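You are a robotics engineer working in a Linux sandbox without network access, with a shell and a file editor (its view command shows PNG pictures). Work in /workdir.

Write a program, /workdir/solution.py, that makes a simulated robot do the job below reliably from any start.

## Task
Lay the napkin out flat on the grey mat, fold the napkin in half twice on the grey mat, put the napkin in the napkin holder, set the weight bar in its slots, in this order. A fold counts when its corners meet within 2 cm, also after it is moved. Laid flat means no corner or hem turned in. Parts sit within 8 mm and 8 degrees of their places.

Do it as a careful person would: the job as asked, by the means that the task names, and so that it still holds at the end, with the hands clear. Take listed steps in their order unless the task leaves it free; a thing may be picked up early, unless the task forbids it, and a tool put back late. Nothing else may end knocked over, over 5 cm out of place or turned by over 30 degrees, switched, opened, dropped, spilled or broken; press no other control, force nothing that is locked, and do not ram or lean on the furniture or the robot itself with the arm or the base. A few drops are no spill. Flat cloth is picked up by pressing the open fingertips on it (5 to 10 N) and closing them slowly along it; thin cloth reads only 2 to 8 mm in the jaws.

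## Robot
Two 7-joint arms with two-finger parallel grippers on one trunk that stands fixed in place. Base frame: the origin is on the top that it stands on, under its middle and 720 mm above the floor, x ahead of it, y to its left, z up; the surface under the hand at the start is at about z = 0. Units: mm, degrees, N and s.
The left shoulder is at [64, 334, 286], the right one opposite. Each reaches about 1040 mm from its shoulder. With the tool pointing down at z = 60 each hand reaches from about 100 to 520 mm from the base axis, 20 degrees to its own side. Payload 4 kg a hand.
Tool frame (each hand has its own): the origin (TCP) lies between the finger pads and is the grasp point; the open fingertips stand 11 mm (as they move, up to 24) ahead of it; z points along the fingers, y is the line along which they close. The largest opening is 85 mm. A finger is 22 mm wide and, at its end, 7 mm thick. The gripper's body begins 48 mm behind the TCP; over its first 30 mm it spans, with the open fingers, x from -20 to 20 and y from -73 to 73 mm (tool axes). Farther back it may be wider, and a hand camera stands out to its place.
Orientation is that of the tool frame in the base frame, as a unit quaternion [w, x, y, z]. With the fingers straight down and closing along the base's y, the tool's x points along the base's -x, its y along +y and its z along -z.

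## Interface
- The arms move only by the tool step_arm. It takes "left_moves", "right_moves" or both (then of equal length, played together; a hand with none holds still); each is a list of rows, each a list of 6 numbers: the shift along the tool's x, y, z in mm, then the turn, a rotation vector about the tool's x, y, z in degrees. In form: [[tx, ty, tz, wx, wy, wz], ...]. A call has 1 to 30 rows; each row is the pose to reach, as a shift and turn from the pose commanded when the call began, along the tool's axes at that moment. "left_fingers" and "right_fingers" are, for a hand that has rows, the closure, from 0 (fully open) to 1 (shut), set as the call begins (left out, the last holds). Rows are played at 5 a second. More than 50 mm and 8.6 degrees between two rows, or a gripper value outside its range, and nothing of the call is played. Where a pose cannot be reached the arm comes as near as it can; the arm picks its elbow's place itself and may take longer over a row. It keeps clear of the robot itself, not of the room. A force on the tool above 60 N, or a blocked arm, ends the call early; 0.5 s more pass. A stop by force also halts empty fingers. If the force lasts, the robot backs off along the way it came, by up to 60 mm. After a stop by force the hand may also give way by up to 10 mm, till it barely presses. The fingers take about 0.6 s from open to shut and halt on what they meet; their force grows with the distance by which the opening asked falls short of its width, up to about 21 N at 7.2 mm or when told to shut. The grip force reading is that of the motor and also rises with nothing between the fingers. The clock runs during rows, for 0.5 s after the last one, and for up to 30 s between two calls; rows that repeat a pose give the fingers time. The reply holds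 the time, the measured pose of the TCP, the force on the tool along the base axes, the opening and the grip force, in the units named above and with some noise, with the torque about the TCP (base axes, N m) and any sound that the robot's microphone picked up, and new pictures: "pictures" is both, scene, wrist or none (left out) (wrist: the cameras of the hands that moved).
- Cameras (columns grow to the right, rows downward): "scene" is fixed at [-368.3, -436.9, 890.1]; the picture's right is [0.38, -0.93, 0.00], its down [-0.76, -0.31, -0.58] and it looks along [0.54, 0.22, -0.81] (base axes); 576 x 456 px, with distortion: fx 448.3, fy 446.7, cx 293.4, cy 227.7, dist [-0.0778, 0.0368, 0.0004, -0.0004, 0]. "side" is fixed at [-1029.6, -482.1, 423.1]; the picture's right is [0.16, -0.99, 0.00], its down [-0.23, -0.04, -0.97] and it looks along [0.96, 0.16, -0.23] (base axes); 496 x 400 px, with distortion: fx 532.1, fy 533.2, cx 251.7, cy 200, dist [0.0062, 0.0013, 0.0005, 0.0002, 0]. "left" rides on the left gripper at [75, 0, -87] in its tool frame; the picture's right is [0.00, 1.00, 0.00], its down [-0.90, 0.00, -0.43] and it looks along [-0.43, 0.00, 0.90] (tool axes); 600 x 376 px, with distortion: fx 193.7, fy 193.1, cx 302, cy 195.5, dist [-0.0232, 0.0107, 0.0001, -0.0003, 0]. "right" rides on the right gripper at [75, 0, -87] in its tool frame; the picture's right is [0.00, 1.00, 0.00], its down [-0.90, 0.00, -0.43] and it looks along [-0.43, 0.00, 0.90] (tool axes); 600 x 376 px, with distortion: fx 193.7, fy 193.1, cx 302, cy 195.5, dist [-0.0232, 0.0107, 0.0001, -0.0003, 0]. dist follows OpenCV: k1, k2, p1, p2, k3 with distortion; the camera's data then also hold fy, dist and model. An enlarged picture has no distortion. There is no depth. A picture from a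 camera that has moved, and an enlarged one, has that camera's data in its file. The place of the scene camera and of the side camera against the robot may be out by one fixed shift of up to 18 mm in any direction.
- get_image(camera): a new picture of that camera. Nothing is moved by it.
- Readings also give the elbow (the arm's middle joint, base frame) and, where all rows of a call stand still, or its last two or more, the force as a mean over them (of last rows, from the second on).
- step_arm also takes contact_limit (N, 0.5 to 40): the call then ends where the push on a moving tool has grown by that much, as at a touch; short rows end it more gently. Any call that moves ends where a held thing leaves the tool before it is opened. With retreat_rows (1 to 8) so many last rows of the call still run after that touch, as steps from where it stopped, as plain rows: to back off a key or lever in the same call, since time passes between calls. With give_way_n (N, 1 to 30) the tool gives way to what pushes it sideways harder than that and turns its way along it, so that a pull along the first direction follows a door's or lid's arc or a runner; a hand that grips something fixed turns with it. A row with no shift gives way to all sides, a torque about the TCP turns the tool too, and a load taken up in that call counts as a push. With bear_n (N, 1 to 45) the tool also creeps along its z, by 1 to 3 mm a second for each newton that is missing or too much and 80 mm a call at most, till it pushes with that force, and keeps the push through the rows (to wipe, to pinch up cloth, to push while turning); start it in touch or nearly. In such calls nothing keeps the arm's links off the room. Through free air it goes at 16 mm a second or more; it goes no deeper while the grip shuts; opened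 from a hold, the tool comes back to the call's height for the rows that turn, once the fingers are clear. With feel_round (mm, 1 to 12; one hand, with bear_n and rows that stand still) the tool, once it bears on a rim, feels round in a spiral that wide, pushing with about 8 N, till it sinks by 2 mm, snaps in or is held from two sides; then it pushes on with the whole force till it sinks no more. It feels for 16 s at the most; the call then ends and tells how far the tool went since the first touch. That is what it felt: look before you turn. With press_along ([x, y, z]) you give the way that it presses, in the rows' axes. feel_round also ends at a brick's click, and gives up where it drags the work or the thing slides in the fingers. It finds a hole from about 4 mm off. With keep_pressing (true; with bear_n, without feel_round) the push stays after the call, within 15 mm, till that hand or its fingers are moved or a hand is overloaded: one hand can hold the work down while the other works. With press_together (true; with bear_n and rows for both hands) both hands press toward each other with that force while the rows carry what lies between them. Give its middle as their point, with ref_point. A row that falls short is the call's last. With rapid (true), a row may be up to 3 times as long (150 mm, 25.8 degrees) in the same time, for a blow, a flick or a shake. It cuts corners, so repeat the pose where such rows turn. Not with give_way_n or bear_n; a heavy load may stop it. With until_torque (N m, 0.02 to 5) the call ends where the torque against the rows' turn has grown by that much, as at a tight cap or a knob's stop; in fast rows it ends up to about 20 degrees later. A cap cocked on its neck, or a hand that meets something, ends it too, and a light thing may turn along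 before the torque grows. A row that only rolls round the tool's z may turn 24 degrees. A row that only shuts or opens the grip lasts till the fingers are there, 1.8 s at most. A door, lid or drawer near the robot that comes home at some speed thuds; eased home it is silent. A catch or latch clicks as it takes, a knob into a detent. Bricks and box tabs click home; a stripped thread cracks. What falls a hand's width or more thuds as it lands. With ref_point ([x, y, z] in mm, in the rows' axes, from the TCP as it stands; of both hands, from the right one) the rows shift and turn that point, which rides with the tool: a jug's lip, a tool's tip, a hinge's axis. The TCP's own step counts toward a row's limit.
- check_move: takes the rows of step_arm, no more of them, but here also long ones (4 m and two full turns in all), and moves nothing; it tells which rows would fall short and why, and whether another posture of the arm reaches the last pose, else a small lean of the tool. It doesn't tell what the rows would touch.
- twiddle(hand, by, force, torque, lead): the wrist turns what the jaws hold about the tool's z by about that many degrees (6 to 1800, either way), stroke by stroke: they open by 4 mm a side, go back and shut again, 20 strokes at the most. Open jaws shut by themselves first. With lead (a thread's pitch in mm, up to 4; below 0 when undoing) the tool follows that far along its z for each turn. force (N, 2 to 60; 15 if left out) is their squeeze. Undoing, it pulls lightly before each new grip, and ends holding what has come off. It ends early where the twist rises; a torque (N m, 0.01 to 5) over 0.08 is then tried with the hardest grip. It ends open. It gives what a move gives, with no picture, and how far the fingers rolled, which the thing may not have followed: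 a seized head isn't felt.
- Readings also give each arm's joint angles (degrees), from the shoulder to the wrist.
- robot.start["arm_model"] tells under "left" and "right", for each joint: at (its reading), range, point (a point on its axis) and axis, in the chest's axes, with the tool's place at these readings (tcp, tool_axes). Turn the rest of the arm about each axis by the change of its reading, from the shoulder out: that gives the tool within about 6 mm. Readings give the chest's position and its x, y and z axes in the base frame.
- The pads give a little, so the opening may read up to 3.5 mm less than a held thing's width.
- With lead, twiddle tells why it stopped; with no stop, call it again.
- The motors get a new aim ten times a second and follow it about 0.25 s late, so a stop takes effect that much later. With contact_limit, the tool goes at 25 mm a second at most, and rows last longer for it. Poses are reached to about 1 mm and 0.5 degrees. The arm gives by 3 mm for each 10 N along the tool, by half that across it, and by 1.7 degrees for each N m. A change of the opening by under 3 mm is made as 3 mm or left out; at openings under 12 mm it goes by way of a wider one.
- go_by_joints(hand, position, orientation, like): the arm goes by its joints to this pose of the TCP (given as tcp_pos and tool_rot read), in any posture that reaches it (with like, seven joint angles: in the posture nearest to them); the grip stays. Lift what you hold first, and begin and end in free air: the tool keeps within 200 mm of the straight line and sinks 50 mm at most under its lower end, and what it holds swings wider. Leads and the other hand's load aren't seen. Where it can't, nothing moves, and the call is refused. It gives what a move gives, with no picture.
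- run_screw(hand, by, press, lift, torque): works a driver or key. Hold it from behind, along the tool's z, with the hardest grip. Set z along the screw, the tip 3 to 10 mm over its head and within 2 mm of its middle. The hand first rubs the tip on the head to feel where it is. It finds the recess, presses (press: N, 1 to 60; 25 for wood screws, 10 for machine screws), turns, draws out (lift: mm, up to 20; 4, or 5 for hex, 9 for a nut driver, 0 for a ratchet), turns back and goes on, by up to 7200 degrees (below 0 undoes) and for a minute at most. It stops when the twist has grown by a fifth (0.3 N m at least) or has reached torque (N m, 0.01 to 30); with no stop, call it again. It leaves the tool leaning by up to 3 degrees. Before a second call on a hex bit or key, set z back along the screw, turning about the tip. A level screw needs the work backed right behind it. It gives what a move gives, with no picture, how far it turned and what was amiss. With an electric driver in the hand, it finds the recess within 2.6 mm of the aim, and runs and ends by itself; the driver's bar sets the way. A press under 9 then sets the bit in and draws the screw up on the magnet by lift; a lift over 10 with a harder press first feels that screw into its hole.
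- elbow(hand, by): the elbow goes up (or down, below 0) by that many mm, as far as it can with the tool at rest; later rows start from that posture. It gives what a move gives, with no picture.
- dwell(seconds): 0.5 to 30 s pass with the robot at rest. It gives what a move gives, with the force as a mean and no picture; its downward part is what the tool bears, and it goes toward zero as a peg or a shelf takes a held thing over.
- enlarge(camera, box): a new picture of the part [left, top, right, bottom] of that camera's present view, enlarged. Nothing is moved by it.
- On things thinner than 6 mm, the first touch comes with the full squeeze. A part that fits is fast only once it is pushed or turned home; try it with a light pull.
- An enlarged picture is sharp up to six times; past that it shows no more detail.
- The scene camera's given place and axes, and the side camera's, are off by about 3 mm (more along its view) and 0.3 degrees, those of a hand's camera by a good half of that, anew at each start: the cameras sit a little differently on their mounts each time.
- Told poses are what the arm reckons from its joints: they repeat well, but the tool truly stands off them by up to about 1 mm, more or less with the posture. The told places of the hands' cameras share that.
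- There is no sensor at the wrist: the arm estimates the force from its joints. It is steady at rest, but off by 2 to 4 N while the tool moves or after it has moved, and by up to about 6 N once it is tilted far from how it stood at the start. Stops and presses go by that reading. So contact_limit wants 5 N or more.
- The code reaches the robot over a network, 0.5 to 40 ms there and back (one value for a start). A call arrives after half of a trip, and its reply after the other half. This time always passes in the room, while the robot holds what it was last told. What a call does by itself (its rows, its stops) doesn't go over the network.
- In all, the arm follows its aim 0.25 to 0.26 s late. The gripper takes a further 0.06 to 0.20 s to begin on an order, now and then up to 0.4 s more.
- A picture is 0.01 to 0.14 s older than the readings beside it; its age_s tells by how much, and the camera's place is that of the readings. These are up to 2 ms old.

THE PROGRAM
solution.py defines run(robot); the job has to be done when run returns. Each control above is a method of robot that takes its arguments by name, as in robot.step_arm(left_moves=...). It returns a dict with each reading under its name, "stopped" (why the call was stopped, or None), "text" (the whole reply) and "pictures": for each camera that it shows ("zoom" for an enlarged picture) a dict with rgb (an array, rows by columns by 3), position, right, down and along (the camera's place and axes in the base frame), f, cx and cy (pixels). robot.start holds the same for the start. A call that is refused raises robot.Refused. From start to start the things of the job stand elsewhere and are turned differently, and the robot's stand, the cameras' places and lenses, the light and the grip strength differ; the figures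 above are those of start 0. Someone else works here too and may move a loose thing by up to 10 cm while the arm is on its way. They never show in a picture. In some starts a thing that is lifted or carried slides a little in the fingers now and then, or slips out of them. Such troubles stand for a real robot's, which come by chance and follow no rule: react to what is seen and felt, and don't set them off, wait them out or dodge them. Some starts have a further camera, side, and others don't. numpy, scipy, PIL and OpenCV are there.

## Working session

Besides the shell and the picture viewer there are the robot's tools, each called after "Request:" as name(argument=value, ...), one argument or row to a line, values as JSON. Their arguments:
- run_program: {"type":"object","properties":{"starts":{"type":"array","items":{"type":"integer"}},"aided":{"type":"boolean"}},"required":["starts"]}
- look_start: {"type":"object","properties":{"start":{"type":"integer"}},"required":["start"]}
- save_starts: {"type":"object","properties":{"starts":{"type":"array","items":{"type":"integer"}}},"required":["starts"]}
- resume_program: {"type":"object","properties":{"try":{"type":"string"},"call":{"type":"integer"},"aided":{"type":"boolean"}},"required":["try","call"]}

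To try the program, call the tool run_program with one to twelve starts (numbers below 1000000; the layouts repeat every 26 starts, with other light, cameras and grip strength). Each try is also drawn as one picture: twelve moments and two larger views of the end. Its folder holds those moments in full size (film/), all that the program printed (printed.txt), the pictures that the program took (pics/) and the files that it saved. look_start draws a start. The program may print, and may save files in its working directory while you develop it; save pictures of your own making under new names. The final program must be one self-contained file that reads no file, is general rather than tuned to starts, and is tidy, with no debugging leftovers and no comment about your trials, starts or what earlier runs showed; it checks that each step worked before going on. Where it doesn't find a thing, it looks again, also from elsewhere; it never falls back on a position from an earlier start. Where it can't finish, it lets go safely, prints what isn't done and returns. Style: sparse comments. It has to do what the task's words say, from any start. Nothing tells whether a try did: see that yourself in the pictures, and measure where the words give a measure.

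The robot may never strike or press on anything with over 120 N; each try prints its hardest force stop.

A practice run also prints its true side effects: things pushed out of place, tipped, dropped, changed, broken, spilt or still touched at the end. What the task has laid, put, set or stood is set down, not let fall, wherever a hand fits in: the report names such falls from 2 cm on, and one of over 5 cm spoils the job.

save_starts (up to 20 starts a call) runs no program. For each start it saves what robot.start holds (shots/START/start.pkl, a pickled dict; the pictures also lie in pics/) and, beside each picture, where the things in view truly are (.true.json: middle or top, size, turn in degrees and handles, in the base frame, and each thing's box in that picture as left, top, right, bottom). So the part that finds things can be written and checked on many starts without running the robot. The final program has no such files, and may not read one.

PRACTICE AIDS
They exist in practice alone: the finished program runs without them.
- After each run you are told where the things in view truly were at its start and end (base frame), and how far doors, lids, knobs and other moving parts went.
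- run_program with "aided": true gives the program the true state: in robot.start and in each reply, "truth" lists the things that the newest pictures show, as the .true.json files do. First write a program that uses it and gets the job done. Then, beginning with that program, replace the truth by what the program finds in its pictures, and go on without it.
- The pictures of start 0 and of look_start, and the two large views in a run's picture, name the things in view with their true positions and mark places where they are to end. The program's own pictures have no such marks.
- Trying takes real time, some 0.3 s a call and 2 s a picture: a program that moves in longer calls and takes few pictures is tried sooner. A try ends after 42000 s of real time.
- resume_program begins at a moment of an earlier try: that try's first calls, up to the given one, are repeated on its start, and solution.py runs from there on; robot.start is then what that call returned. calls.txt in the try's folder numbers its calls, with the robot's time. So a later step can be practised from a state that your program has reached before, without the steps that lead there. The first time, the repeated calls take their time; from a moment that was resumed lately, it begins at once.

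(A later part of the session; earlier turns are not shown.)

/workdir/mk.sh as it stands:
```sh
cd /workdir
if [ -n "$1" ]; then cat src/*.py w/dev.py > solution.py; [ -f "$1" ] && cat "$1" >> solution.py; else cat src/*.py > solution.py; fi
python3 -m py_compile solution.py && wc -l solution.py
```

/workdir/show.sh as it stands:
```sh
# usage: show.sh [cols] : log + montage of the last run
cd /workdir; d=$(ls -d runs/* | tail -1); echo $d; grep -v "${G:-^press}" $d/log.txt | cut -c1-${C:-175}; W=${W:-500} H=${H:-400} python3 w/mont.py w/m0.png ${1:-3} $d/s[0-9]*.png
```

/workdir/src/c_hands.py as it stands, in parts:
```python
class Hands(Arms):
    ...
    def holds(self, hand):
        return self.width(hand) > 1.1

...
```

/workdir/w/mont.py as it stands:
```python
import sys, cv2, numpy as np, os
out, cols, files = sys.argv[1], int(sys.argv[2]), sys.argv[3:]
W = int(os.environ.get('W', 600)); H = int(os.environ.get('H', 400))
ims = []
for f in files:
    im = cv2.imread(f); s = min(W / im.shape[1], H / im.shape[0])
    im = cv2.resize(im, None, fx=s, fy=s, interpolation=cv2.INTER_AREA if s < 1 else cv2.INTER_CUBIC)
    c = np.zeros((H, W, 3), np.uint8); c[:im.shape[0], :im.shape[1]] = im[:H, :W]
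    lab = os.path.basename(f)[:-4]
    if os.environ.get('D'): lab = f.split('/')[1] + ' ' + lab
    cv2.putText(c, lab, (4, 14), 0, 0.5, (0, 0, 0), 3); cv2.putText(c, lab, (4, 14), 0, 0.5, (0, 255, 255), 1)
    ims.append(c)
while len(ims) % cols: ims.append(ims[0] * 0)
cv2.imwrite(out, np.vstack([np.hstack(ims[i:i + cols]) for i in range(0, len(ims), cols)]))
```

```bash
cd /workdir; cat src/d_job.py
```

```text
class Job:
    def __init__(self, robot):
        self.robot = robot
        self.hands = Hands(robot)
        self.cloth = self.plan = self.mat = self.holder = self.stripe = None
        self.folds = 0
        self.stowed = self.done = False

    # Looking

    def look(self, place, R=slanted(), **options):
        self.hands.move({'right': [camera_pose(place, R)]}, pictures='wrist', **options)
        return self.hands.now['pictures']['right']

    def survey(self):
        """Takes both hands out of the way and looks down on the napkin."""
        hands = self.hands
        routes = {'left': [camera_pose((330, 110, 520), tool(90, 270, 25))], 'right': [((400, -520, 250), tool(90))]}
        if np.linalg.norm(hands.tip('left') - hands.tip('right')) < 260:
            for hand, away in (('left', (0, 10, 0)), ('right', (30, -200, 60))):
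                routes[hand].insert(0, (hands.tip(hand) + away, hands.pose(hand)[1]))
        hands.move(routes, opening=OPENING)
        picture = self.robot.enlarge(camera='left', box=[120, 0, 480, 226])['pictures']['zoom']
        if self.mat is None:
            self.mat = locate(picture, solid, MAT, 0, (60, -330), (320, -30), range(-6, 7, 2))[1]
        self.plan = Plan(picture, (-40, -440), (720, 240), 2.0)
        self.cloth = Cloth(self.plan, largest(self.plan.cloth()))
        return self.cloth

    def find_holder(self):
        low, high = (-20, -760), (330, -420)
        for place in ((170, -570, 400), (120, -640, 450), (240, -520, 450)):
            score, centre, yaw = locate(self.look(place, opening=0), solid, HOLDER, RIM, low, high, range(-20, 21, 2))
            if score > 0.3:
                self.holder = locate(self.look(at(centre, 300)), solid, HOLDER, RIM, centre - 12, centre + 12, [yaw])[1:]
                return
        raise Failed('the napkin holder was not found')

    # Laying flat

    def draw_out(self):
        """Drags the far side away from the robot, which brings the near hem within reach and straightens it."""
        cloth, ends = self.cloth, {}
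        for hand, side in zip(HANDS, (1, -1)):
            end = cloth.outline[np.argmax(cloth.outline @ (0.6 * cloth.far + 0.8 * side * left_of(cloth.far)))]
            ends[hand] = cloth.inside(end, 20)
        half = min(np.linalg.norm(ends['left'] - ends['right']) + 40, SIDE - 50) / 2
        self.hands.drag({hand: (p, reachable(hand, p, 0, free=True)) for hand, p in ends.items()},
                        {hand: ((620, -30 + side * half), tool(0)) for hand, side in zip(HANDS, (1, -1))})

    def plough(self, edge, guesses, bites=BITE, tilt=2.0, height=HOVER):
        """Takes two corners: one finger pins the cloth while the other pushes the hem up into a ridge."""
        hands, goals = self.hands, {}
        openings = {hand: each(bites, hand) + 6 for hand in HANDS}
        aheads = {hand: 3 - each(bites, hand) / 2 for hand in HANDS}
        hands.hover(edge.goals(guesses, aheads), openings, height)
        for hand, guess in guesses.items():
            corner, *hems = hands.corner(hand, guess, edge.out + edge.sides[hand])
            across, along = sorted(hems, key=lambda hem: abs(hem @ edge.out))
            turn = np.clip(heading((-across @ edge.sides[hand], across @ edge.out)), -15, 15)
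            turn *= np.sign(left_of(edge.out) @ edge.sides[hand])
            out = direction(heading(edge.out) + turn)
            goals[hand] = (corner + aheads[hand] * out + INSET * direction(heading(-edge.sides[hand]) + turn),
                           tool(edge.yaws[hand] + turn, heading(-out), tilt))
        hands.pinch(goals, openings)
        hands.carry({hand: [(hands.tip(hand) + at(-10 * edge.out, 40), tool(edge.yaws[hand]))] for hand in HANDS}, pace=20)

    def shake_out(self):
        """Hangs the napkin by its near corners and lays it down toward the robot."""
        hands, cloth = self.hands, self.cloth
        far = unit(left_of(cloth.square[1] - cloth.square[0]))
        self.plough(Edge(-far, left_of(far), dict.fromkeys(HANDS, heading(far) + 90)), dict(zip(HANDS, cloth.square[:2])))
        edge = Edge(direction(0), direction(90), dict.fromkeys(HANDS, 90))
        start = (hands.tip('left') + hands.tip('right'))[:2] / 2
        hem = {hand: np.array([150, -90]) + side * (SIDE / 2 + 1) for hand, side in edge.sides.items()}
        hands.carry(edge.route(hem, (start[0] - 70, 170, 0), (375, 400, 0)), pace=35)
        hands.carry(edge.route(hem, (365, 325, 0), (215, 135, 15), (90, 50, 27), (32, 39, 27)), pace=30)
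        hands.stay(HANDS, 1, opening=50)
        hands.shift({hand: (30, 0, 60) for hand in HANDS})

    def slide_home(self):
        """Draws the open napkin onto the mat, as near to the robot's feet as it fits."""
        cloth = self.cloth
        far, near_right = direction(-3), np.array([36.0, -277.0])
        targets = {'left': near_right + SIDE * left_of(far), 'right': near_right}
        tools = {'left': tool(0, 180, 25), 'right': tool(0, 222, 34)}
        starts, ends = {}, {}
        for hand, corner, side in (('left', 0, -1), ('right', 1, 1)):
            starts[hand] = cloth.square[corner] + 32 * cloth.far + 32 * side * left_of(cloth.far), tools[hand]
            ends[hand] = targets[hand] + 32 * far + 32 * side * left_of(far), tools[hand]
        self.hands.drag(starts, ends, pace=15)

    # Folding

    def tuck(self, edge, posts, shorts, level=0.0):
        """Slides the top layer up to a finger that stands just outside the hem below it."""
        hands = self.hands
        openings = [{hand: 4 + share * (shorts[hand] - 1) for hand in posts} for share in (1, 0.5, 0)]
        hands.one_finger(posts, -edge.out, edge.yaws, openings, 2.5, level)
        hands.rise(posts, 7 + level)
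        hands.rise(posts, 45, opening=16)

    def even_hems(self, edge, corners):
        """Brings the upper hem of the first fold up to the lower one at both ends."""
        hands = self.hands
        for _ in range(3):
            hands.hover(edge.goals(corners, -25, {'left': 5, 'right': 40}), OPENING, 110)
            posts, shorts = {}, {}
            for hand, corner in corners.items():
                plan, side = hands.plan(hand, corner, 2.5), edge.sides[hand]
                mask = plan.cloth()
                hem = plan.edge(mask, corner - 10 * side, edge.out)
                ends = plan.stripe_ends(hem[0] - 65)
                short = hem[0] - ends[np.argmax(ends @ side), 0] if len(ends) else 0
                if short > 5:
                    outer = plan.edge(mask, hem - (short + 10) * edge.out, side)
                    posts[hand] = np.array([hem[0] + 1.5, outer[1]]) - (11 if hand == 'left' else 9 + STAGGER) * side
                    shorts[hand] = short
            if not posts:
                return
            self.tuck(edge, posts, shorts)

    def first_fold(self):
        """Hangs the napkin by its far corners, lays the near half down turned over and the far half on top of it."""
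        hands, cloth = self.hands, self.cloth
        if self.folds == 0:
            self.stripe = self.plan.first_stripe(cloth.square[1:3].mean(0), left_of(cloth.far))
        self.plough(Edge(cloth.far, left_of(cloth.far), dict.fromkeys(HANDS, heading(cloth.far) + 90)),
                    {'left': cloth.square[3], 'right': cloth.square[2]})
        edge = Edge(direction(0), direction(90), dict.fromkeys(HANDS, 90))
        hem = np.array([self.mat[0] + MAT[0][1] - 4, -107])
        corners = {hand: hem + side * (SIDE / 2 - 1) for hand, side in edge.sides.items()}
        hands.carry(edge.route(corners, (-8, 170, 0), (-8, 300, 0), (27, 372, 0)), pace=35)
        hands.carry(edge.route(corners, (2, 337, 0), (-58, 312, 0), (-148, 232, 12), (-238, 140, 24)), pace=28)
        hands.carry(edge.route(corners, (-178, 150, 12), (-118, 110, 0)), pace=28, pictures='wrist')
        for station, options in (((-84, 62, 0), {'pictures': 'wrist'}), ((-44, 39, 0), {})):
            corners = edge.corners(hands, corners)
            middle = (corners['left'][1] + corners['right'][1]) / 2 + STAGGER
            aims = {hand: np.array([p[0], middle]) + (SIDE / 2 - 1) * edge.sides[hand] for hand, p in corners.items()}
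            hands.carry(edge.route(aims, station), pace=22, **options)
        hands.stay(HANDS, 1, opening=50)
        self.folds = 1
        hands.rise(HANDS)
        self.even_hems(edge, corners)

    def second_fold(self):
        """Turns the right half of the strip over onto the left half."""
        hands = self.hands
        near_left, near_right, far_right, far_left = self.cloth.square
        onward = unit(far_left + near_left - far_right - near_right)
        yaws = {'left': heading(onward) - 90, 'right': heading(onward) + 90}
        hands.move({'left': [((300, 0, 130), tool(45))], 'right': [((430, -330, 130), tool(130))]})
        self.plough(Edge(-onward, left_of(onward), yaws), {'left': near_right, 'right': far_right},
                    {'left': BITE + 1, 'right': BITE + STAGGER + 3}, 2.5, 62)
        edge = Edge(onward, left_of(onward), yaws)
        start = {hand: hands.tip(hand)[:2] + INSET * edge.sides[hand] for hand in HANDS}
        hands.carry(edge.route(start, (45, 95, 0)), pace=28, pictures='wrist')
        plan = hands.plan('right', start['right'])
        behind = np.linalg.norm(plan.xy - edge.place('right', start['right'], 0, 15), axis=2) < 15
        if plan.cloth()[behind].mean() > 0.3:
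            hands.carry(edge.route(start, (18, 39, 0)), pace=22)
            raise Failed('the lower layer stayed behind')
        hands.carry(edge.route(start, (125, 130, 0), (215, 115, 0)), pace=28, pictures='wrist')
        aims = {}
        for hand, guess in (('left', near_left - 17 * onward), ('right', far_left - 17 * onward)):
            plan = hands.plan(hand, guess)
            mask = plan.cloth()
            end = plan.edge(mask, edge.place(hand, guess, 0, 22), onward)
            aims[hand] = plan.edge(mask, end - 20 * onward, edge.sides[hand]) + 20 * onward
        aims['right'] -= 2 * edge.sides['right']
        aims['left'] += edge.sides['left'] * ((start['left'] - start['right'] - aims['left'] + aims['right']) @ edge.sides['left'])
        hands.carry(edge.route(aims, (-94, 60, 0), (-54, 30, 0)), pace=22)
        hands.stay(HANDS, 1, opening=60)
        self.folds = 2
        hands.rise(HANDS, 50)
        posts = {hand: edge.place(hand, p, -52, 10) for hand, p in aims.items()}
        hands.one_finger(posts, onward, yaws, (20, 36, 48, 62), 1.5, 3)
        hands.rise(HANDS)

    # Putting away

    def put_away(self):
        """Takes the napkin by the middle of its last fold and trails it over the holder's rim."""
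        hands, cloth, bite, opening = self.hands, self.cloth, 22, 31
        self.find_holder()
        centre, yaw = self.holder
        inward = left_of(cloth.far)
        R = tool(heading(inward) + 90)
        hands.move({'right': [((380, -400, 200), tool(90))]})
        hands.hover({'right': (cloth.centre - 80 * inward, R)}, opening, 110)
        plan = Plan(hands.now['pictures']['right'], cloth.centre - 170, cloth.centre + 170, 10.0, 1.0)
        grip = plan.edge(largest(plan.cloth()), cloth.centre, -inward, 10) + (bite - opening / 2) * inward
        hands.pinch({'right': (grip, tool(heading(inward) + 90, heading(inward), 3))}, opening)
        hands.carry({'right': [(at(grip - 10 * inward, 50), R), (at(grip - 70 * inward, 90), R)]}, pace=25)

        def route(*stations):
            places = [centre + x * direction(yaw) + y * left_of(direction(yaw)) for x, y, _, _ in stations]
            return {'right': [(at(p, z), reachable('right', p, yaw + turn)) for p, (_, _, z, turn) in zip(places, stations)]}
        hands.carry(route((260, 180, 90, 180), (280, 70, 90, 165), (270, -20, 90, 130)), pace=35)
        hands.carry(route((200, -34, 90, 95), (110, -18, 90, 87), (30, -5, 80, 88), (-30, 0, 52, 90), (-79, 0, 27, 90)), pace=28)
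        hands.stay(['right'], 1, opening=44)
        self.stowed = True
        hands.rise(['right'], 110)

    def napkin_in_holder(self):
        centre, _ = self.holder
        picture = self.look(at(centre + [55, 0], 330), opening=0)
        self.plan = Plan(picture, centre - 170, centre + 170, 12.0, 1.0)
        return Cloth(self.plan, largest(self.plan.cloth()))

    def tidy(self):
        """Evens the napkin's corners again where carrying has drawn the top layer back."""
        for _ in range(3):
            cloth = self.napkin_in_holder()
            edge = Edge(cloth.far, left_of(cloth.far), {'right': heading(cloth.far) + 90})
            hem = self.plan.edge(self.plan.cloth(), edge.place('right', cloth.square[2], 0, 18), edge.out)
            stripe = self.plan.first_stripe(hem - 5 * edge.sides['right'], -edge.out)
            if stripe is None or self.stripe is None or stripe - self.stripe < 9:
                return
            self.tuck(edge, {'right': hem + 1.5 * edge.out}, {'right': stripe - self.stripe}, 4.0)

    def find_bar(self):
        for place in ((330, -560, 380), (400, -640, 450), (330, -420, 450)):
            score, centre, yaw = locate(self.look(place, opening=0), slender, BAR, 10, (170, -800), (480, -300), range(0, 180, 2))
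            if score > 0.08:
                return centre, yaw
        raise Failed('the weight bar was not found')

    def sight_bar(self, centre, yaw, z, reach):
        picture = self.hands.now['pictures']['right']
        score, centre, yaw = locate(picture, slender, BAR, z, centre - reach, centre + reach, yaw + np.arange(-8, 9, 2))
        if score < 0.08:
            raise Failed('the weight bar is not where it was expected')
        return centre, yaw

    def set_bar(self):
        hands = self.hands

        def grasp(p, along, bottom):
            R = slanted(along - 90)
            return at(p, bottom + 24) + 9 * R[:, 2], R
        centre, along = self.find_bar()
        hands.move({'right': [grasp(centre + 20 * direction(along - 90), along, 65)]}, opening=50, pictures='wrist')
        centre, along = self.sight_bar(centre, along, 10, 40)
        hands.move({'right': [grasp(centre, along, 35), grasp(centre, along, 0)]}, pace=20)
        hands.stay(['right'], 1, opening=0)
        hands.move({'right': [grasp(centre, along, 20)]}, pace=15, pictures='wrist')
        if not 17 < hands.width('right') < 28:
            raise Failed('the weight bar is not in the fingers')
        seen, turned = self.sight_bar(centre, along, 30, 10)
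        slots, yaw = self.holder
        aim = yaw + 90 + along - turned
        place = slots + Rotation.from_euler('z', aim - along, degrees=True).apply(at(centre - seen, 0))[:2]
        hands.move({'right': [grasp(centre, along, POSTS + 8), grasp(place, aim, POSTS + 8)]}, pace=25)
        hands.move({'right': [grasp(place, aim, RIM - 4)]}, pace=6, contact_limit=6.0)
        hands.stay(['right'], 1, opening=50)
        hands.move({'right': [grasp(place, aim, 110)]})

    def bar_in_slots(self):
        centre, yaw = self.holder
        for side in (1, -1):
            end = centre + side * 124.7 * direction(yaw + 90)
            score, seen, _ = locate(self.look(at(end, 300), opening=0), solid, BAR_END, RIM + 8, end - 8, end + 8, [yaw + 90])
            if score < 0.15 or abs((seen - end) @ direction(yaw)) > 4:
                return False
        return True

    # The order of things

    def next_step(self):
        if self.stowed:
            self.tidy()
            self.set_bar()
            self.done = self.bar_in_slots() or True
            return
        cloth = self.survey()
        if self.folds == 2 and cloth.measures(SIDE / 2, SIDE / 2, 25, 0.85):
            self.put_away()
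        elif self.folds == 1 and cloth.measures(SIDE, SIDE / 2, 22, 0.9):
            self.second_fold()
        elif self.folds:
            raise Failed('fold failed')
        elif not cloth.measures(SIDE, SIDE, 22, 0.94):
            if cloth.corners[:2, 0].min() < 230:
                self.draw_out()
            else:
                self.shake_out()
        elif cloth.centre[0] > 245:
            self.slide_home()
        else:
            self.first_fold()


def run(robot):
    job = Job(robot)
    for _ in range(14):
        try:
            job.next_step()
        except Failed as trouble:
            print(trouble)
            return
        if job.done:
            return
```

```bash
cd /workdir; cat lg.sh brief.sh sh2.sh; ls runs | tail -5; cat runs/104_start7/calls.txt | cut -c1-100 | tail -40
```

```text
# usage: lg.sh dir [from to] : compact log of a run
cd /workdir; grep -v "${G:-^press}" runs/$1/log.txt | sed -E 's/ F\[[^]]*\]//g; s/ r[0-9]+ / /; s/  +/ /g' | cut -c1-${C:-175} | sed -n "${2:-1},${3:-999}p"; cat runs/$1/printed.txt | tail -8
# usage: brief.sh N : short logs + montage of the last N runs
cd /workdir; ds=$(ls -d runs/* | tail -$1); for d in $ds; do echo $d; grep -v "${G:-^press}" $d/log.txt | sed -E 's/ t[0-9.]+ r[0-9]+ l\[[^]]*\] F\[[^]]*\] w[0-9.]+//' | cut -c1-150; done
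W=${W:-400} H=${H:-300} python3 w/mont.py w/m0.png ${2:-4} $(for d in $ds; do ls $d/s[0-9]*.png; done)
cd /workdir; W=${W:-400} H=${H:-330} C=220 sh show.sh ${1:-4} | sed -E 's/ F\[[^]]*\]//g; s/ r[0-9]+ / /' | cut -c1-150
100_start12
101_start12
102_start12
103_start12
104_start7
1 3.0 s step_arm
2 3.0 s enlarge
3 8.1 s step_arm
4 9.2 s step_arm
5 10.1 s step_arm
6 14.1 s step_arm
7 15.1 s step_arm
8 18.8 s step_arm
9 18.8 s enlarge
10 21.0 s step_arm
11 22.2 s step_arm
12 23.1 s step_arm
13 24.2 s step_arm
14 26.1 s step_arm
15 29.6 s step_arm
16 34.2 s step_arm
17 35.8 s step_arm
18 36.7 s step_arm
19 39.5 s step_arm
20 39.6 s enlarge
21 43.1 s step_arm
22 44.2 s step_arm
23 45.1 s step_arm
24 47.3 s step_arm
25 48.2 s step_arm
26 51.7 s step_arm
27 51.7 s enlarge
28 54.6 s step_arm
29 55.8 s step_arm
30 56.7 s step_arm
31 57.8 s step_arm
32 59.2 s step_arm
33 62.7 s step_arm
34 66.2 s step_arm
```

```bash
cd /workdir; sed -i 's/return self.width(hand) > 1.1/return self.width(hand) > 0.6/' src/c_hands.py; sh mk.sh dev; cat w/mont.py
```

```text
912 solution.py
import sys, cv2, numpy as np, os
out, cols, files = sys.argv[1], int(sys.argv[2]), sys.argv[3:]
W = int(os.environ.get('W', 600)); H = int(os.environ.get('H', 400))
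ims = []
for f in files:
    im = cv2.imread(f); s = min(W / im.shape[1], H / im.shape[0])
    im = cv2.resize(im, None, fx=s, fy=s, interpolation=cv2.INTER_AREA if s < 1 else cv2.INTER_CUBIC)
    c = np.zeros((H, W, 3), np.uint8); c[:im.shape[0], :im.shape[1]] = im[:H, :W]
    lab = os.path.basename(f)[:-4]
    if os.environ.get('D'): lab = f.split('/')[1] + ' ' + lab
    cv2.putText(c, lab, (4, 14), 0, 0.5, (0, 0, 0), 3); cv2.putText(c, lab, (4, 14), 0, 0.5, (0, 255, 255), 1)
    ims.append(c)
while len(ims) % cols: ims.append(ims[0] * 0)
cv2.imwrite(out, np.vstack([np.hstack(ims[i:i + cols]) for i in range(0, len(ims), cols)]))
```

Request:
resume_program(
  try="104_start7",
  call=25,
  aided=true,
)

```text
start 7: the program ran to its end; ended at 191 s after 79 calls; force stops 0; side effects: none; picture: runs/105_start7/film.png
truly, at the start (base frame, mm): napkin middle [267.0, -108.0, 11.0], its own corners [[80.0, -24.0, 1.0], [197.0, -272.0, 1.0], [341.0, -230.0, 4.0], [317.0, 104.0, 4.0]], 58% lying open; grey mat top [182.0, -180.0, 0.0], turned -90.0 degrees; napkin holder top [100.0, -580.0, 4.0], turned -90.0 degrees; weight bar middle [271.0, -450.0, 17.0], turned -79.0 degrees
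truly, at the end (base frame, mm): napkin middle [95.0, -573.0, 7.0], its own corners [[194.0, -658.0, 5.0], [189.0, -655.0, 9.0], [191.0, -662.0, 6.0], [199.0, -634.0, 6.0]], 27% lying open; grey mat top [182.0, -180.0, 0.0], turned -90.0 degrees; napkin holder top [100.0, -580.0, 4.0], turned -90.0 degrees; weight bar middle [318.0, -513.0, 17.0], turned -78.0 degrees; napkin holder middle [100.0, -580.0, 21.0], turned -90.0 degrees
```

```bash
cd /workdir; d=$(ls runs | tail -1); sh lg.sh $d; W=300 H=300 python3 w/mont.py w/m0.png 7 runs/$d/s[0-9]*.png
```

```text
survey:13 t51.8 l[332,131,387] w84.8 r[400,-519,250] w84.8 | [[55,98,1],[37,-277,1],[409,-302,1],[428,73,9]] 1.0 9.0
 LOCATE MAT z0 score 0.32 [ 183.5 -178.5] -0.25
 SEEN area 0.961 corners [[60, 97], [41, -272], [402, -296], [424, 73]] len [370.0, 362.0, 370.0, 364.0] square [[57, 101], [39, -278], [404, -297], [425, 75]]
 STRIPE from [ 221. -287.] 31.6
hover:8 t56.5 l[411,67,75] w37.2 r[393,-290,75] w37.5 | [[55,98,1],[37,-277,1],[409,-302,1],[428,73,9]] 1.0 9.0
 CORNER [425. 75.] ([427.3, 77.2], -174, -90)
 CORNER [ 404. -297.] ([407.4, -302.7], 85, -180)
pinch:1 t59.8 l[416,68,1] w1.7 r[395,-294,1] w1.7 | [[80,106,1],[54,-271,1],[394,-299,1],[416,57,22]] 0.97 22.0
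plough:3 t60.9 l[404,70,36] w1.7 r[385,-293,38] w1.7 | [[80,106,1],[54,-271,1],[385,-299,37],[403,59,57]] 0.94 57.0
first_fold:11 t63.6 l[436,72,373] w1.1 r[434,-287,372] w1.7 | [[450,89,26],[475,-288,32],[435,-292,371],[437,61,393]] 0.11 393.0
first_fold:15 t67.1 l[171,72,139] w1.1 r[172,-287,140] w1.7 | [[408,90,4],[411,-284,13],[172,-292,139],[179,62,158]] 0.66 158.0
first_fold:6 t68.8 l[292,71,110] w1.1 r[292,-285,110] w1.7 | [[409,90,3],[411,-284,13],[292,-290,109],[292,61,131]] 0.54 131.0
 CORNER [410. 80.] ([406.4, 91.0], -180, -91)
 CORNER [ 410. -294.] ([413.1, -284.9], 92, -176)
first_fold:3 t70.0 l[323,91,62] w1.1 r[330,-268,61] w1.7 | [[409,90,3],[410,-284,13],[330,-273,61],[322,80,83]] 0.52 83.0
 CORNER [406. 91.] ([405.9, 90.5], 180, -90)
 CORNER [ 413. -285.] ([412.6, -284.2], 90, -175)
first_fold:3 t71.2 l[362,90,39] w1.1 r[368,-268,40] w1.7 | [[415,92,3],[409,-284,13],[368,-273,39],[362,80,60]] 0.5 60.0
first_fold:1 t72.5 l[362,91,39] w50.1 r[368,-268,40] w50.1 | [[415,92,4],[410,-284,10],[403,-270,4],[393,95,1]] 0.51 19.0
rise:1 t74.0 l[362,90,75] w50.1 r[368,-267,75] w50.1 | [[415,92,4],[410,-284,10],[403,-270,4],[393,95,1]] 0.51 19.0
hover:2 t75.4 l[381,86,110] w85.1 r[387,-245,109] w85.1 | [[415,92,4],[410,-284,10],[403,-270,4],[393,95,1]] 0.51 19.0
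 EDGE [406. 81.] 0 [410.7 80.5]
 ENDS [[397, 23], [395, 59], [412, 89], [402, -14]]
 EDGE [ 413. -274.] 0 [ 409.8 -274.2]
 ENDS [[410, -235], [382, -204]]
survey:8 t78.4 l[329,132,388] w85.1 r[400,-519,250] w85.1 | [[415,92,4],[410,-284,10],[403,-270,4],[393,95,1]] 0.51 19.0
 SEEN area 0.482 corners [[220, 79], [238, -294], [404, -284], [412, 88]] len [374.0, 167.0, 372.0, 192.0] square [[222, 84], [239, -299], [408, -284], [412, 93]]
second_fold:7 t81.1 l[300,0,130] w85.1 r[429,-331,130] w85.1 | [[415,92,4],[410,-284,10],[403,-270,4],[393,95,1]] 0.51 19.0
hover:7 t83.0 l[247,-286,62] w38.4 r[400,-266,62] w47.9 | [[415,92,4],[410,-284,10],[403,-270,4],[393,95,1]] 0.51 19.0
 CORNER [ 239. -299.] ([239.2, -295.2], 14, 87)
 CORNER [ 408. -284.] ([409.2, -285.5], 85, -176)
pinch:1 t87.0 l[244,-282,2] w10.1 r[401,-267,2] w2.5 | [[412,77,3],[405,-267,1],[416,-267,26],[389,80,1]] 0.48 31.0
pinch:1 t88.3 l[244,-282,2] w24.4 r[401,-267,2] w2.5 | [[412,77,3],[405,-267,1],[416,-267,26],[389,80,1]] 0.48 30.0
pinch:1 t89.6 l[244,-282,2] w2.5 r[401,-267,2] w2.5 | [[412,77,3],[405,-267,1],[416,-267,26],[389,80,1]] 0.48 31.0
plough:3 t91.5 l[244,-271,36] w2.5 r[400,-258,37] w2.5 | [[412,76,3],[404,-258,37],[415,-257,62],[389,79,1]] 0.46 68.0
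second_fold:3 t92.6 l[243,-225,95] w2.5 r[399,-212,95] w2.5 | [[412,76,3],[403,-213,94],[414,-212,119],[389,79,1]] 0.4 126.0
second_fold:8 t95.5 l[240,-56,115] w2.5 r[396,-43,116] w2.5 | [[412,76,3],[401,-44,115],[411,-43,140],[389,79,1]] 0.27 146.0
 EDGE [245. 67.] 91 [244.8 68.1]
 EDGE [245. 48.] -179 [225.9 47.8]
 EDGE [390. 76.] 91 [389.9 76.3]
 EDGE [390. 56.] 1 [411.4 56.7]
second_fold:6 t97.5 l[247,14,31] w2.5 r[402,23,29] w2.5 | [[412,76,3],[406,22,28],[417,23,53],[389,79,1]] 0.26 61.0
second_fold:1 t98.8 l[247,13,30] w59.9 r[402,23,29] w60.5 | [[412,76,1],[407,46,18],[420,67,5],[390,80,1]] 0.27 50.0
rise:1 t100.2 l[247,14,50] w59.9 r[402,23,50] w60.5 | [[412,76,1],[407,50,18],[420,66,5],[390,80,1]] 0.27 23.0
one_finger:1 t101.5 l[249,26,45] w19.9 r[400,34,45] w20.4 | [[412,76,1],[407,50,18],[420,66,5],[390,80,1]] 0.27 23.0
one_finger:1 t105.2 l[249,34,2] w36.1 r[401,43,2] w36.7 | [[413,75,1],[408,57,12],[421,65,6],[391,79,2]] 0.27 22.0
one_finger:1 t106.5 l[248,41,1] w47.9 r[399,48,1] w47.9 | [[413,74,1],[410,55,14],[421,64,5],[390,78,1]] 0.27 23.0
one_finger:1 t107.7 l[248,47,-1] w61.9 r[398,56,-2] w62.4 | [[413,75,1],[410,56,14],[421,65,6],[391,80,1]] 0.27 22.0
rise:2 t108.6 l[248,47,75] w61.9 r[397,56,73] w61.9 | [[413,75,1],[412,57,12],[421,65,4],[391,80,1]] 0.27 22.0
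survey:17 t112.5 l[330,132,388] w85.1 r[396,-520,253] w85.1 | [[413,75,1],[412,57,12],[421,65,4],[391,80,1]] 0.27 22.0
 SEEN area 0.256 corners [[242, 85], [218, -100], [398, -113], [408, 73]] len [186.0, 181.0, 186.0, 167.0] square [[242, 86], [217, -101], [408, -113], [414, 78]]
look:12 t115.5 l[330,132,387] w85.1 r[191,-570,268] w0.0 | [[413,75,1],[412,57,12],[421,65,4],[391,80,1]] 0.27 22.0
 LOCATE HOLDER z20 score 0.53 [ 100.3 -578.9] 0.00
look:3 t117.1 l[330,132,387] w85.1 r[121,-579,167] w0.0 | [[413,75,1],[412,57,12],[421,65,4],[391,80,1]] 0.27 22.0
 LOCATE HOLDER z20 score 0.44 [ 99.3 -579.1] 0.00
put_away:12 t120.5 l[330,132,387] w85.1 r[381,-400,199] w0.0 | [[413,75,1],[412,57,12],[421,65,4],[391,80,1]] 0.27 22.0
hover:12 t124.2 l[330,132,387] w85.1 r[311,-95,111] w30.8 | [[413,75,1],[412,57,12],[421,65,4],[391,80,1]] 0.27 22.0
 EDGE [317. -14.] -94 [ 310.1 -110.1]
pinch:1 t127.9 l[330,132,387] w85.1 r[313,-103,2] w2.8 | [[414,67,1],[404,42,11],[418,56,5],[391,71,1]] 0.25 35.0
put_away:5 t130.2 l[330,132,387] w85.1 r[304,-174,86] w2.8 | [[398,-55,1],[388,-79,12],[403,-65,5],[375,-50,1]] 0.18 104.0
put_away:16 t133.9 l[330,132,387] w85.1 r[370,-599,91] w2.8 | [[514,-559,1],[493,-572,12],[512,-570,5],[499,-542,1]] 0.19 109.0
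put_away:17 t138.6 l[330,132,387] w85.1 r[20,-578,26] w2.8 | [[194,-658,5],[174,-651,17],[185,-663,9],[197,-636,6]] 0.24 62.0
put_away:1 t139.7 l[330,132,387] w85.1 r[20,-579,27] w44.0 | [[194,-658,5],[174,-651,16],[185,-663,9],[197,-636,6]] 0.26 25.0
rise:2 t140.6 l[330,132,387] w85.1 r[21,-579,110] w44.0 | [[194,-658,5],[174,-651,16],[185,-663,9],[197,-636,6]] 0.26 25.0
look:12 t143.6 l[330,132,387] w85.1 r[176,-581,197] w0.0 | [[194,-658,5],[174,-651,16],[185,-663,9],[197,-636,6]] 0.26 25.0
 TRAY middle [ 93.5 -572. ] turn 4.8 len [184.0, 180.0, 188.0, 171.0] truth [91.0, -573.0, 7.0]
 EDGE [ 194. -644.] 5 [ 191.3 -644.1]
 STRIPE from [ 191. -639.] 48.3
 TUCK {'right': ([193.0, -644.0], 16.7)}
one_finger:13 t146.9 l[330,132,387] w85.1 r[182,-645,45] w19.9 | [[194,-658,5],[174,-651,16],[185,-663,9],[197,-636,6]] 0.26 25.0
one_finger:1 t149.9 l[330,132,387] w85.1 r[187,-645,7] w10.4 | [[194,-658,5],[183,-653,6],[191,-663,5],[196,-636,4]] 0.27 25.0
one_finger:1 t151.1 l[330,132,387] w85.1 r[189,-645,7] w3.1 | [[194,-658,5],[187,-653,6],[191,-663,5],[195,-637,5]] 0.27 25.0
rise:1 t151.8 l[330,132,387] w85.1 r[189,-645,7] w2.8 | [[194,-658,5],[187,-653,7],[191,-663,5],[196,-636,5]] 0.27 25.0
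rise:1 t153.1 l[330,132,387] w85.1 r[190,-644,44] w16.0 | [[194,-658,5],[186,-654,10],[192,-662,6],[199,-634,6]] 0.27 25.0
look:13 t156.9 l[330,132,387] w85.1 r[175,-579,198] w0.0 | [[194,-658,5],[186,-654,10],[192,-662,6],[199,-634,6]] 0.27 25.0
 TRAY middle [ 95.6 -571.7] turn 3.6 len [185.0, 175.0, 180.0, 181.0] truth [94.0, -573.0, 7.0]
 EDGE [ 190. -642.] 4 [ 191.4 -642. ]
 STRIPE from [ 191. -637.] 40.9
 TUCK {'right': ([193.0, -642.0], 9.3)}
one_finger:13 t160.1 l[330,132,387] w85.1 r[187,-643,45] w12.0 | [[194,-658,5],[186,-654,10],[192,-662,6],[199,-634,6]] 0.27 25.0
one_finger:1 t163.1 l[330,132,387] w85.1 r[189,-642,7] w5.9 | [[194,-658,5],[191,-654,7],[192,-662,6],[198,-634,4]] 0.27 24.0
one_finger:1 t164.3 l[330,132,387] w85.1 r[190,-642,6] w3.9 | [[194,-658,4],[189,-655,6],[191,-662,5],[197,-635,5]] 0.27 24.0
rise:1 t165.1 l[330,132,387] w85.1 r[190,-642,9] w3.9 | [[194,-658,5],[189,-655,7],[191,-662,6],[199,-634,6]] 0.27 25.0
rise:1 t166.3 l[330,132,387] w85.1 r[191,-642,45] w16.0 | [[194,-658,5],[189,-655,9],[191,-662,6],[199,-634,6]] 0.27 25.0
look:13 t169.4 l[330,132,387] w85.1 r[176,-579,198] w0.0 | [[194,-658,5],[189,-655,9],[191,-662,6],[199,-634,6]] 0.27 25.0
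 TRAY middle [ 95.8 -571.2] turn 3.7 len [186.0, 172.0, 180.0, 181.0] truth [95.0, -573.0, 7.0]
 EDGE [ 190. -642.] 4 [ 191.2 -641.8]
 STRIPE from [ 191. -637.] 37.4
look:5 t171.0 l[330,132,387] w85.1 r[351,-560,247] w0.0 | [[194,-658,5],[189,-655,9],[191,-662,6],[199,-634,6]] 0.27 25.0
 LOCATE BAR z10 score 0.16 [ 320.7 -512.5] 101.50
set_bar:4 t173.3 l[330,132,387] w85.1 r[337,-509,81] w50.4 | [[194,-658,5],[189,-655,9],[191,-662,6],[199,-634,6]] 0.27 25.0
 LOCATE BAR z10 score 0.16 [ 318.9 -512.7] 101.25
set_bar:4 t174.9 l[330,132,387] w85.1 r[315,-514,16] w50.4 | [[194,-658,5],[189,-655,9],[191,-662,6],[199,-634,6]] 0.27 25.0
set_bar:1 t176.0 l[330,132,387] w85.1 r[315,-514,16] w24.9 | [[194,-658,5],[189,-655,9],[191,-662,6],[199,-634,6]] 0.27 25.0
set_bar:2 t176.9 l[330,132,387] w85.1 r[315,-514,37] w24.9 | [[194,-658,5],[189,-655,9],[191,-662,6],[199,-634,6]] 0.27 25.0
 LOCATE BAR z30 score 0.21 [ 318. -508.8] 101.00
set_bar:12 t178.4 l[330,132,387] w85.1 r[282,-524,65] w0.0 | [[194,-658,5],[189,-655,9],[191,-662,6],[199,-634,6]] 0.27 25.0 STOP 4 (right hand): the held thing left the tool;
set_bar:30 t185.9 l[330,132,387] w85.1 r[118,-576,36] w0.0 | [[194,-658,5],[189,-655,9],[191,-662,6],[199,-634,6]] 0.27 25.0
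set_bar:4 t187.4 l[330,132,387] w85.1 r[96,-583,31] w0.0 | [[194,-658,5],[189,-655,9],[191,-662,6],[199,-634,6]] 0.27 25.0
set_bar:1 t188.5 l[330,132,387] w85.1 r[96,-583,31] w50.4 | [[194,-658,5],[189,-655,9],[191,-662,6],[199,-634,6]] 0.27 25.0
set_bar:3 t189.6 l[330,132,387] w85.1 r[96,-583,126] w50.4 | [[194,-658,5],[189,-655,9],[191,-662,6],[199,-634,6]] 0.27 25.0
look:4 t190.9 l[330,132,387] w85.1 r[121,-454,167] w0.0 | [[194,-658,5],[189,-655,9],[191,-662,6],[199,-634,6]] 0.27 25.0
 LOCATE BAR_END z28 score 0.29 [ 93.2 -464.9] 90.25
```

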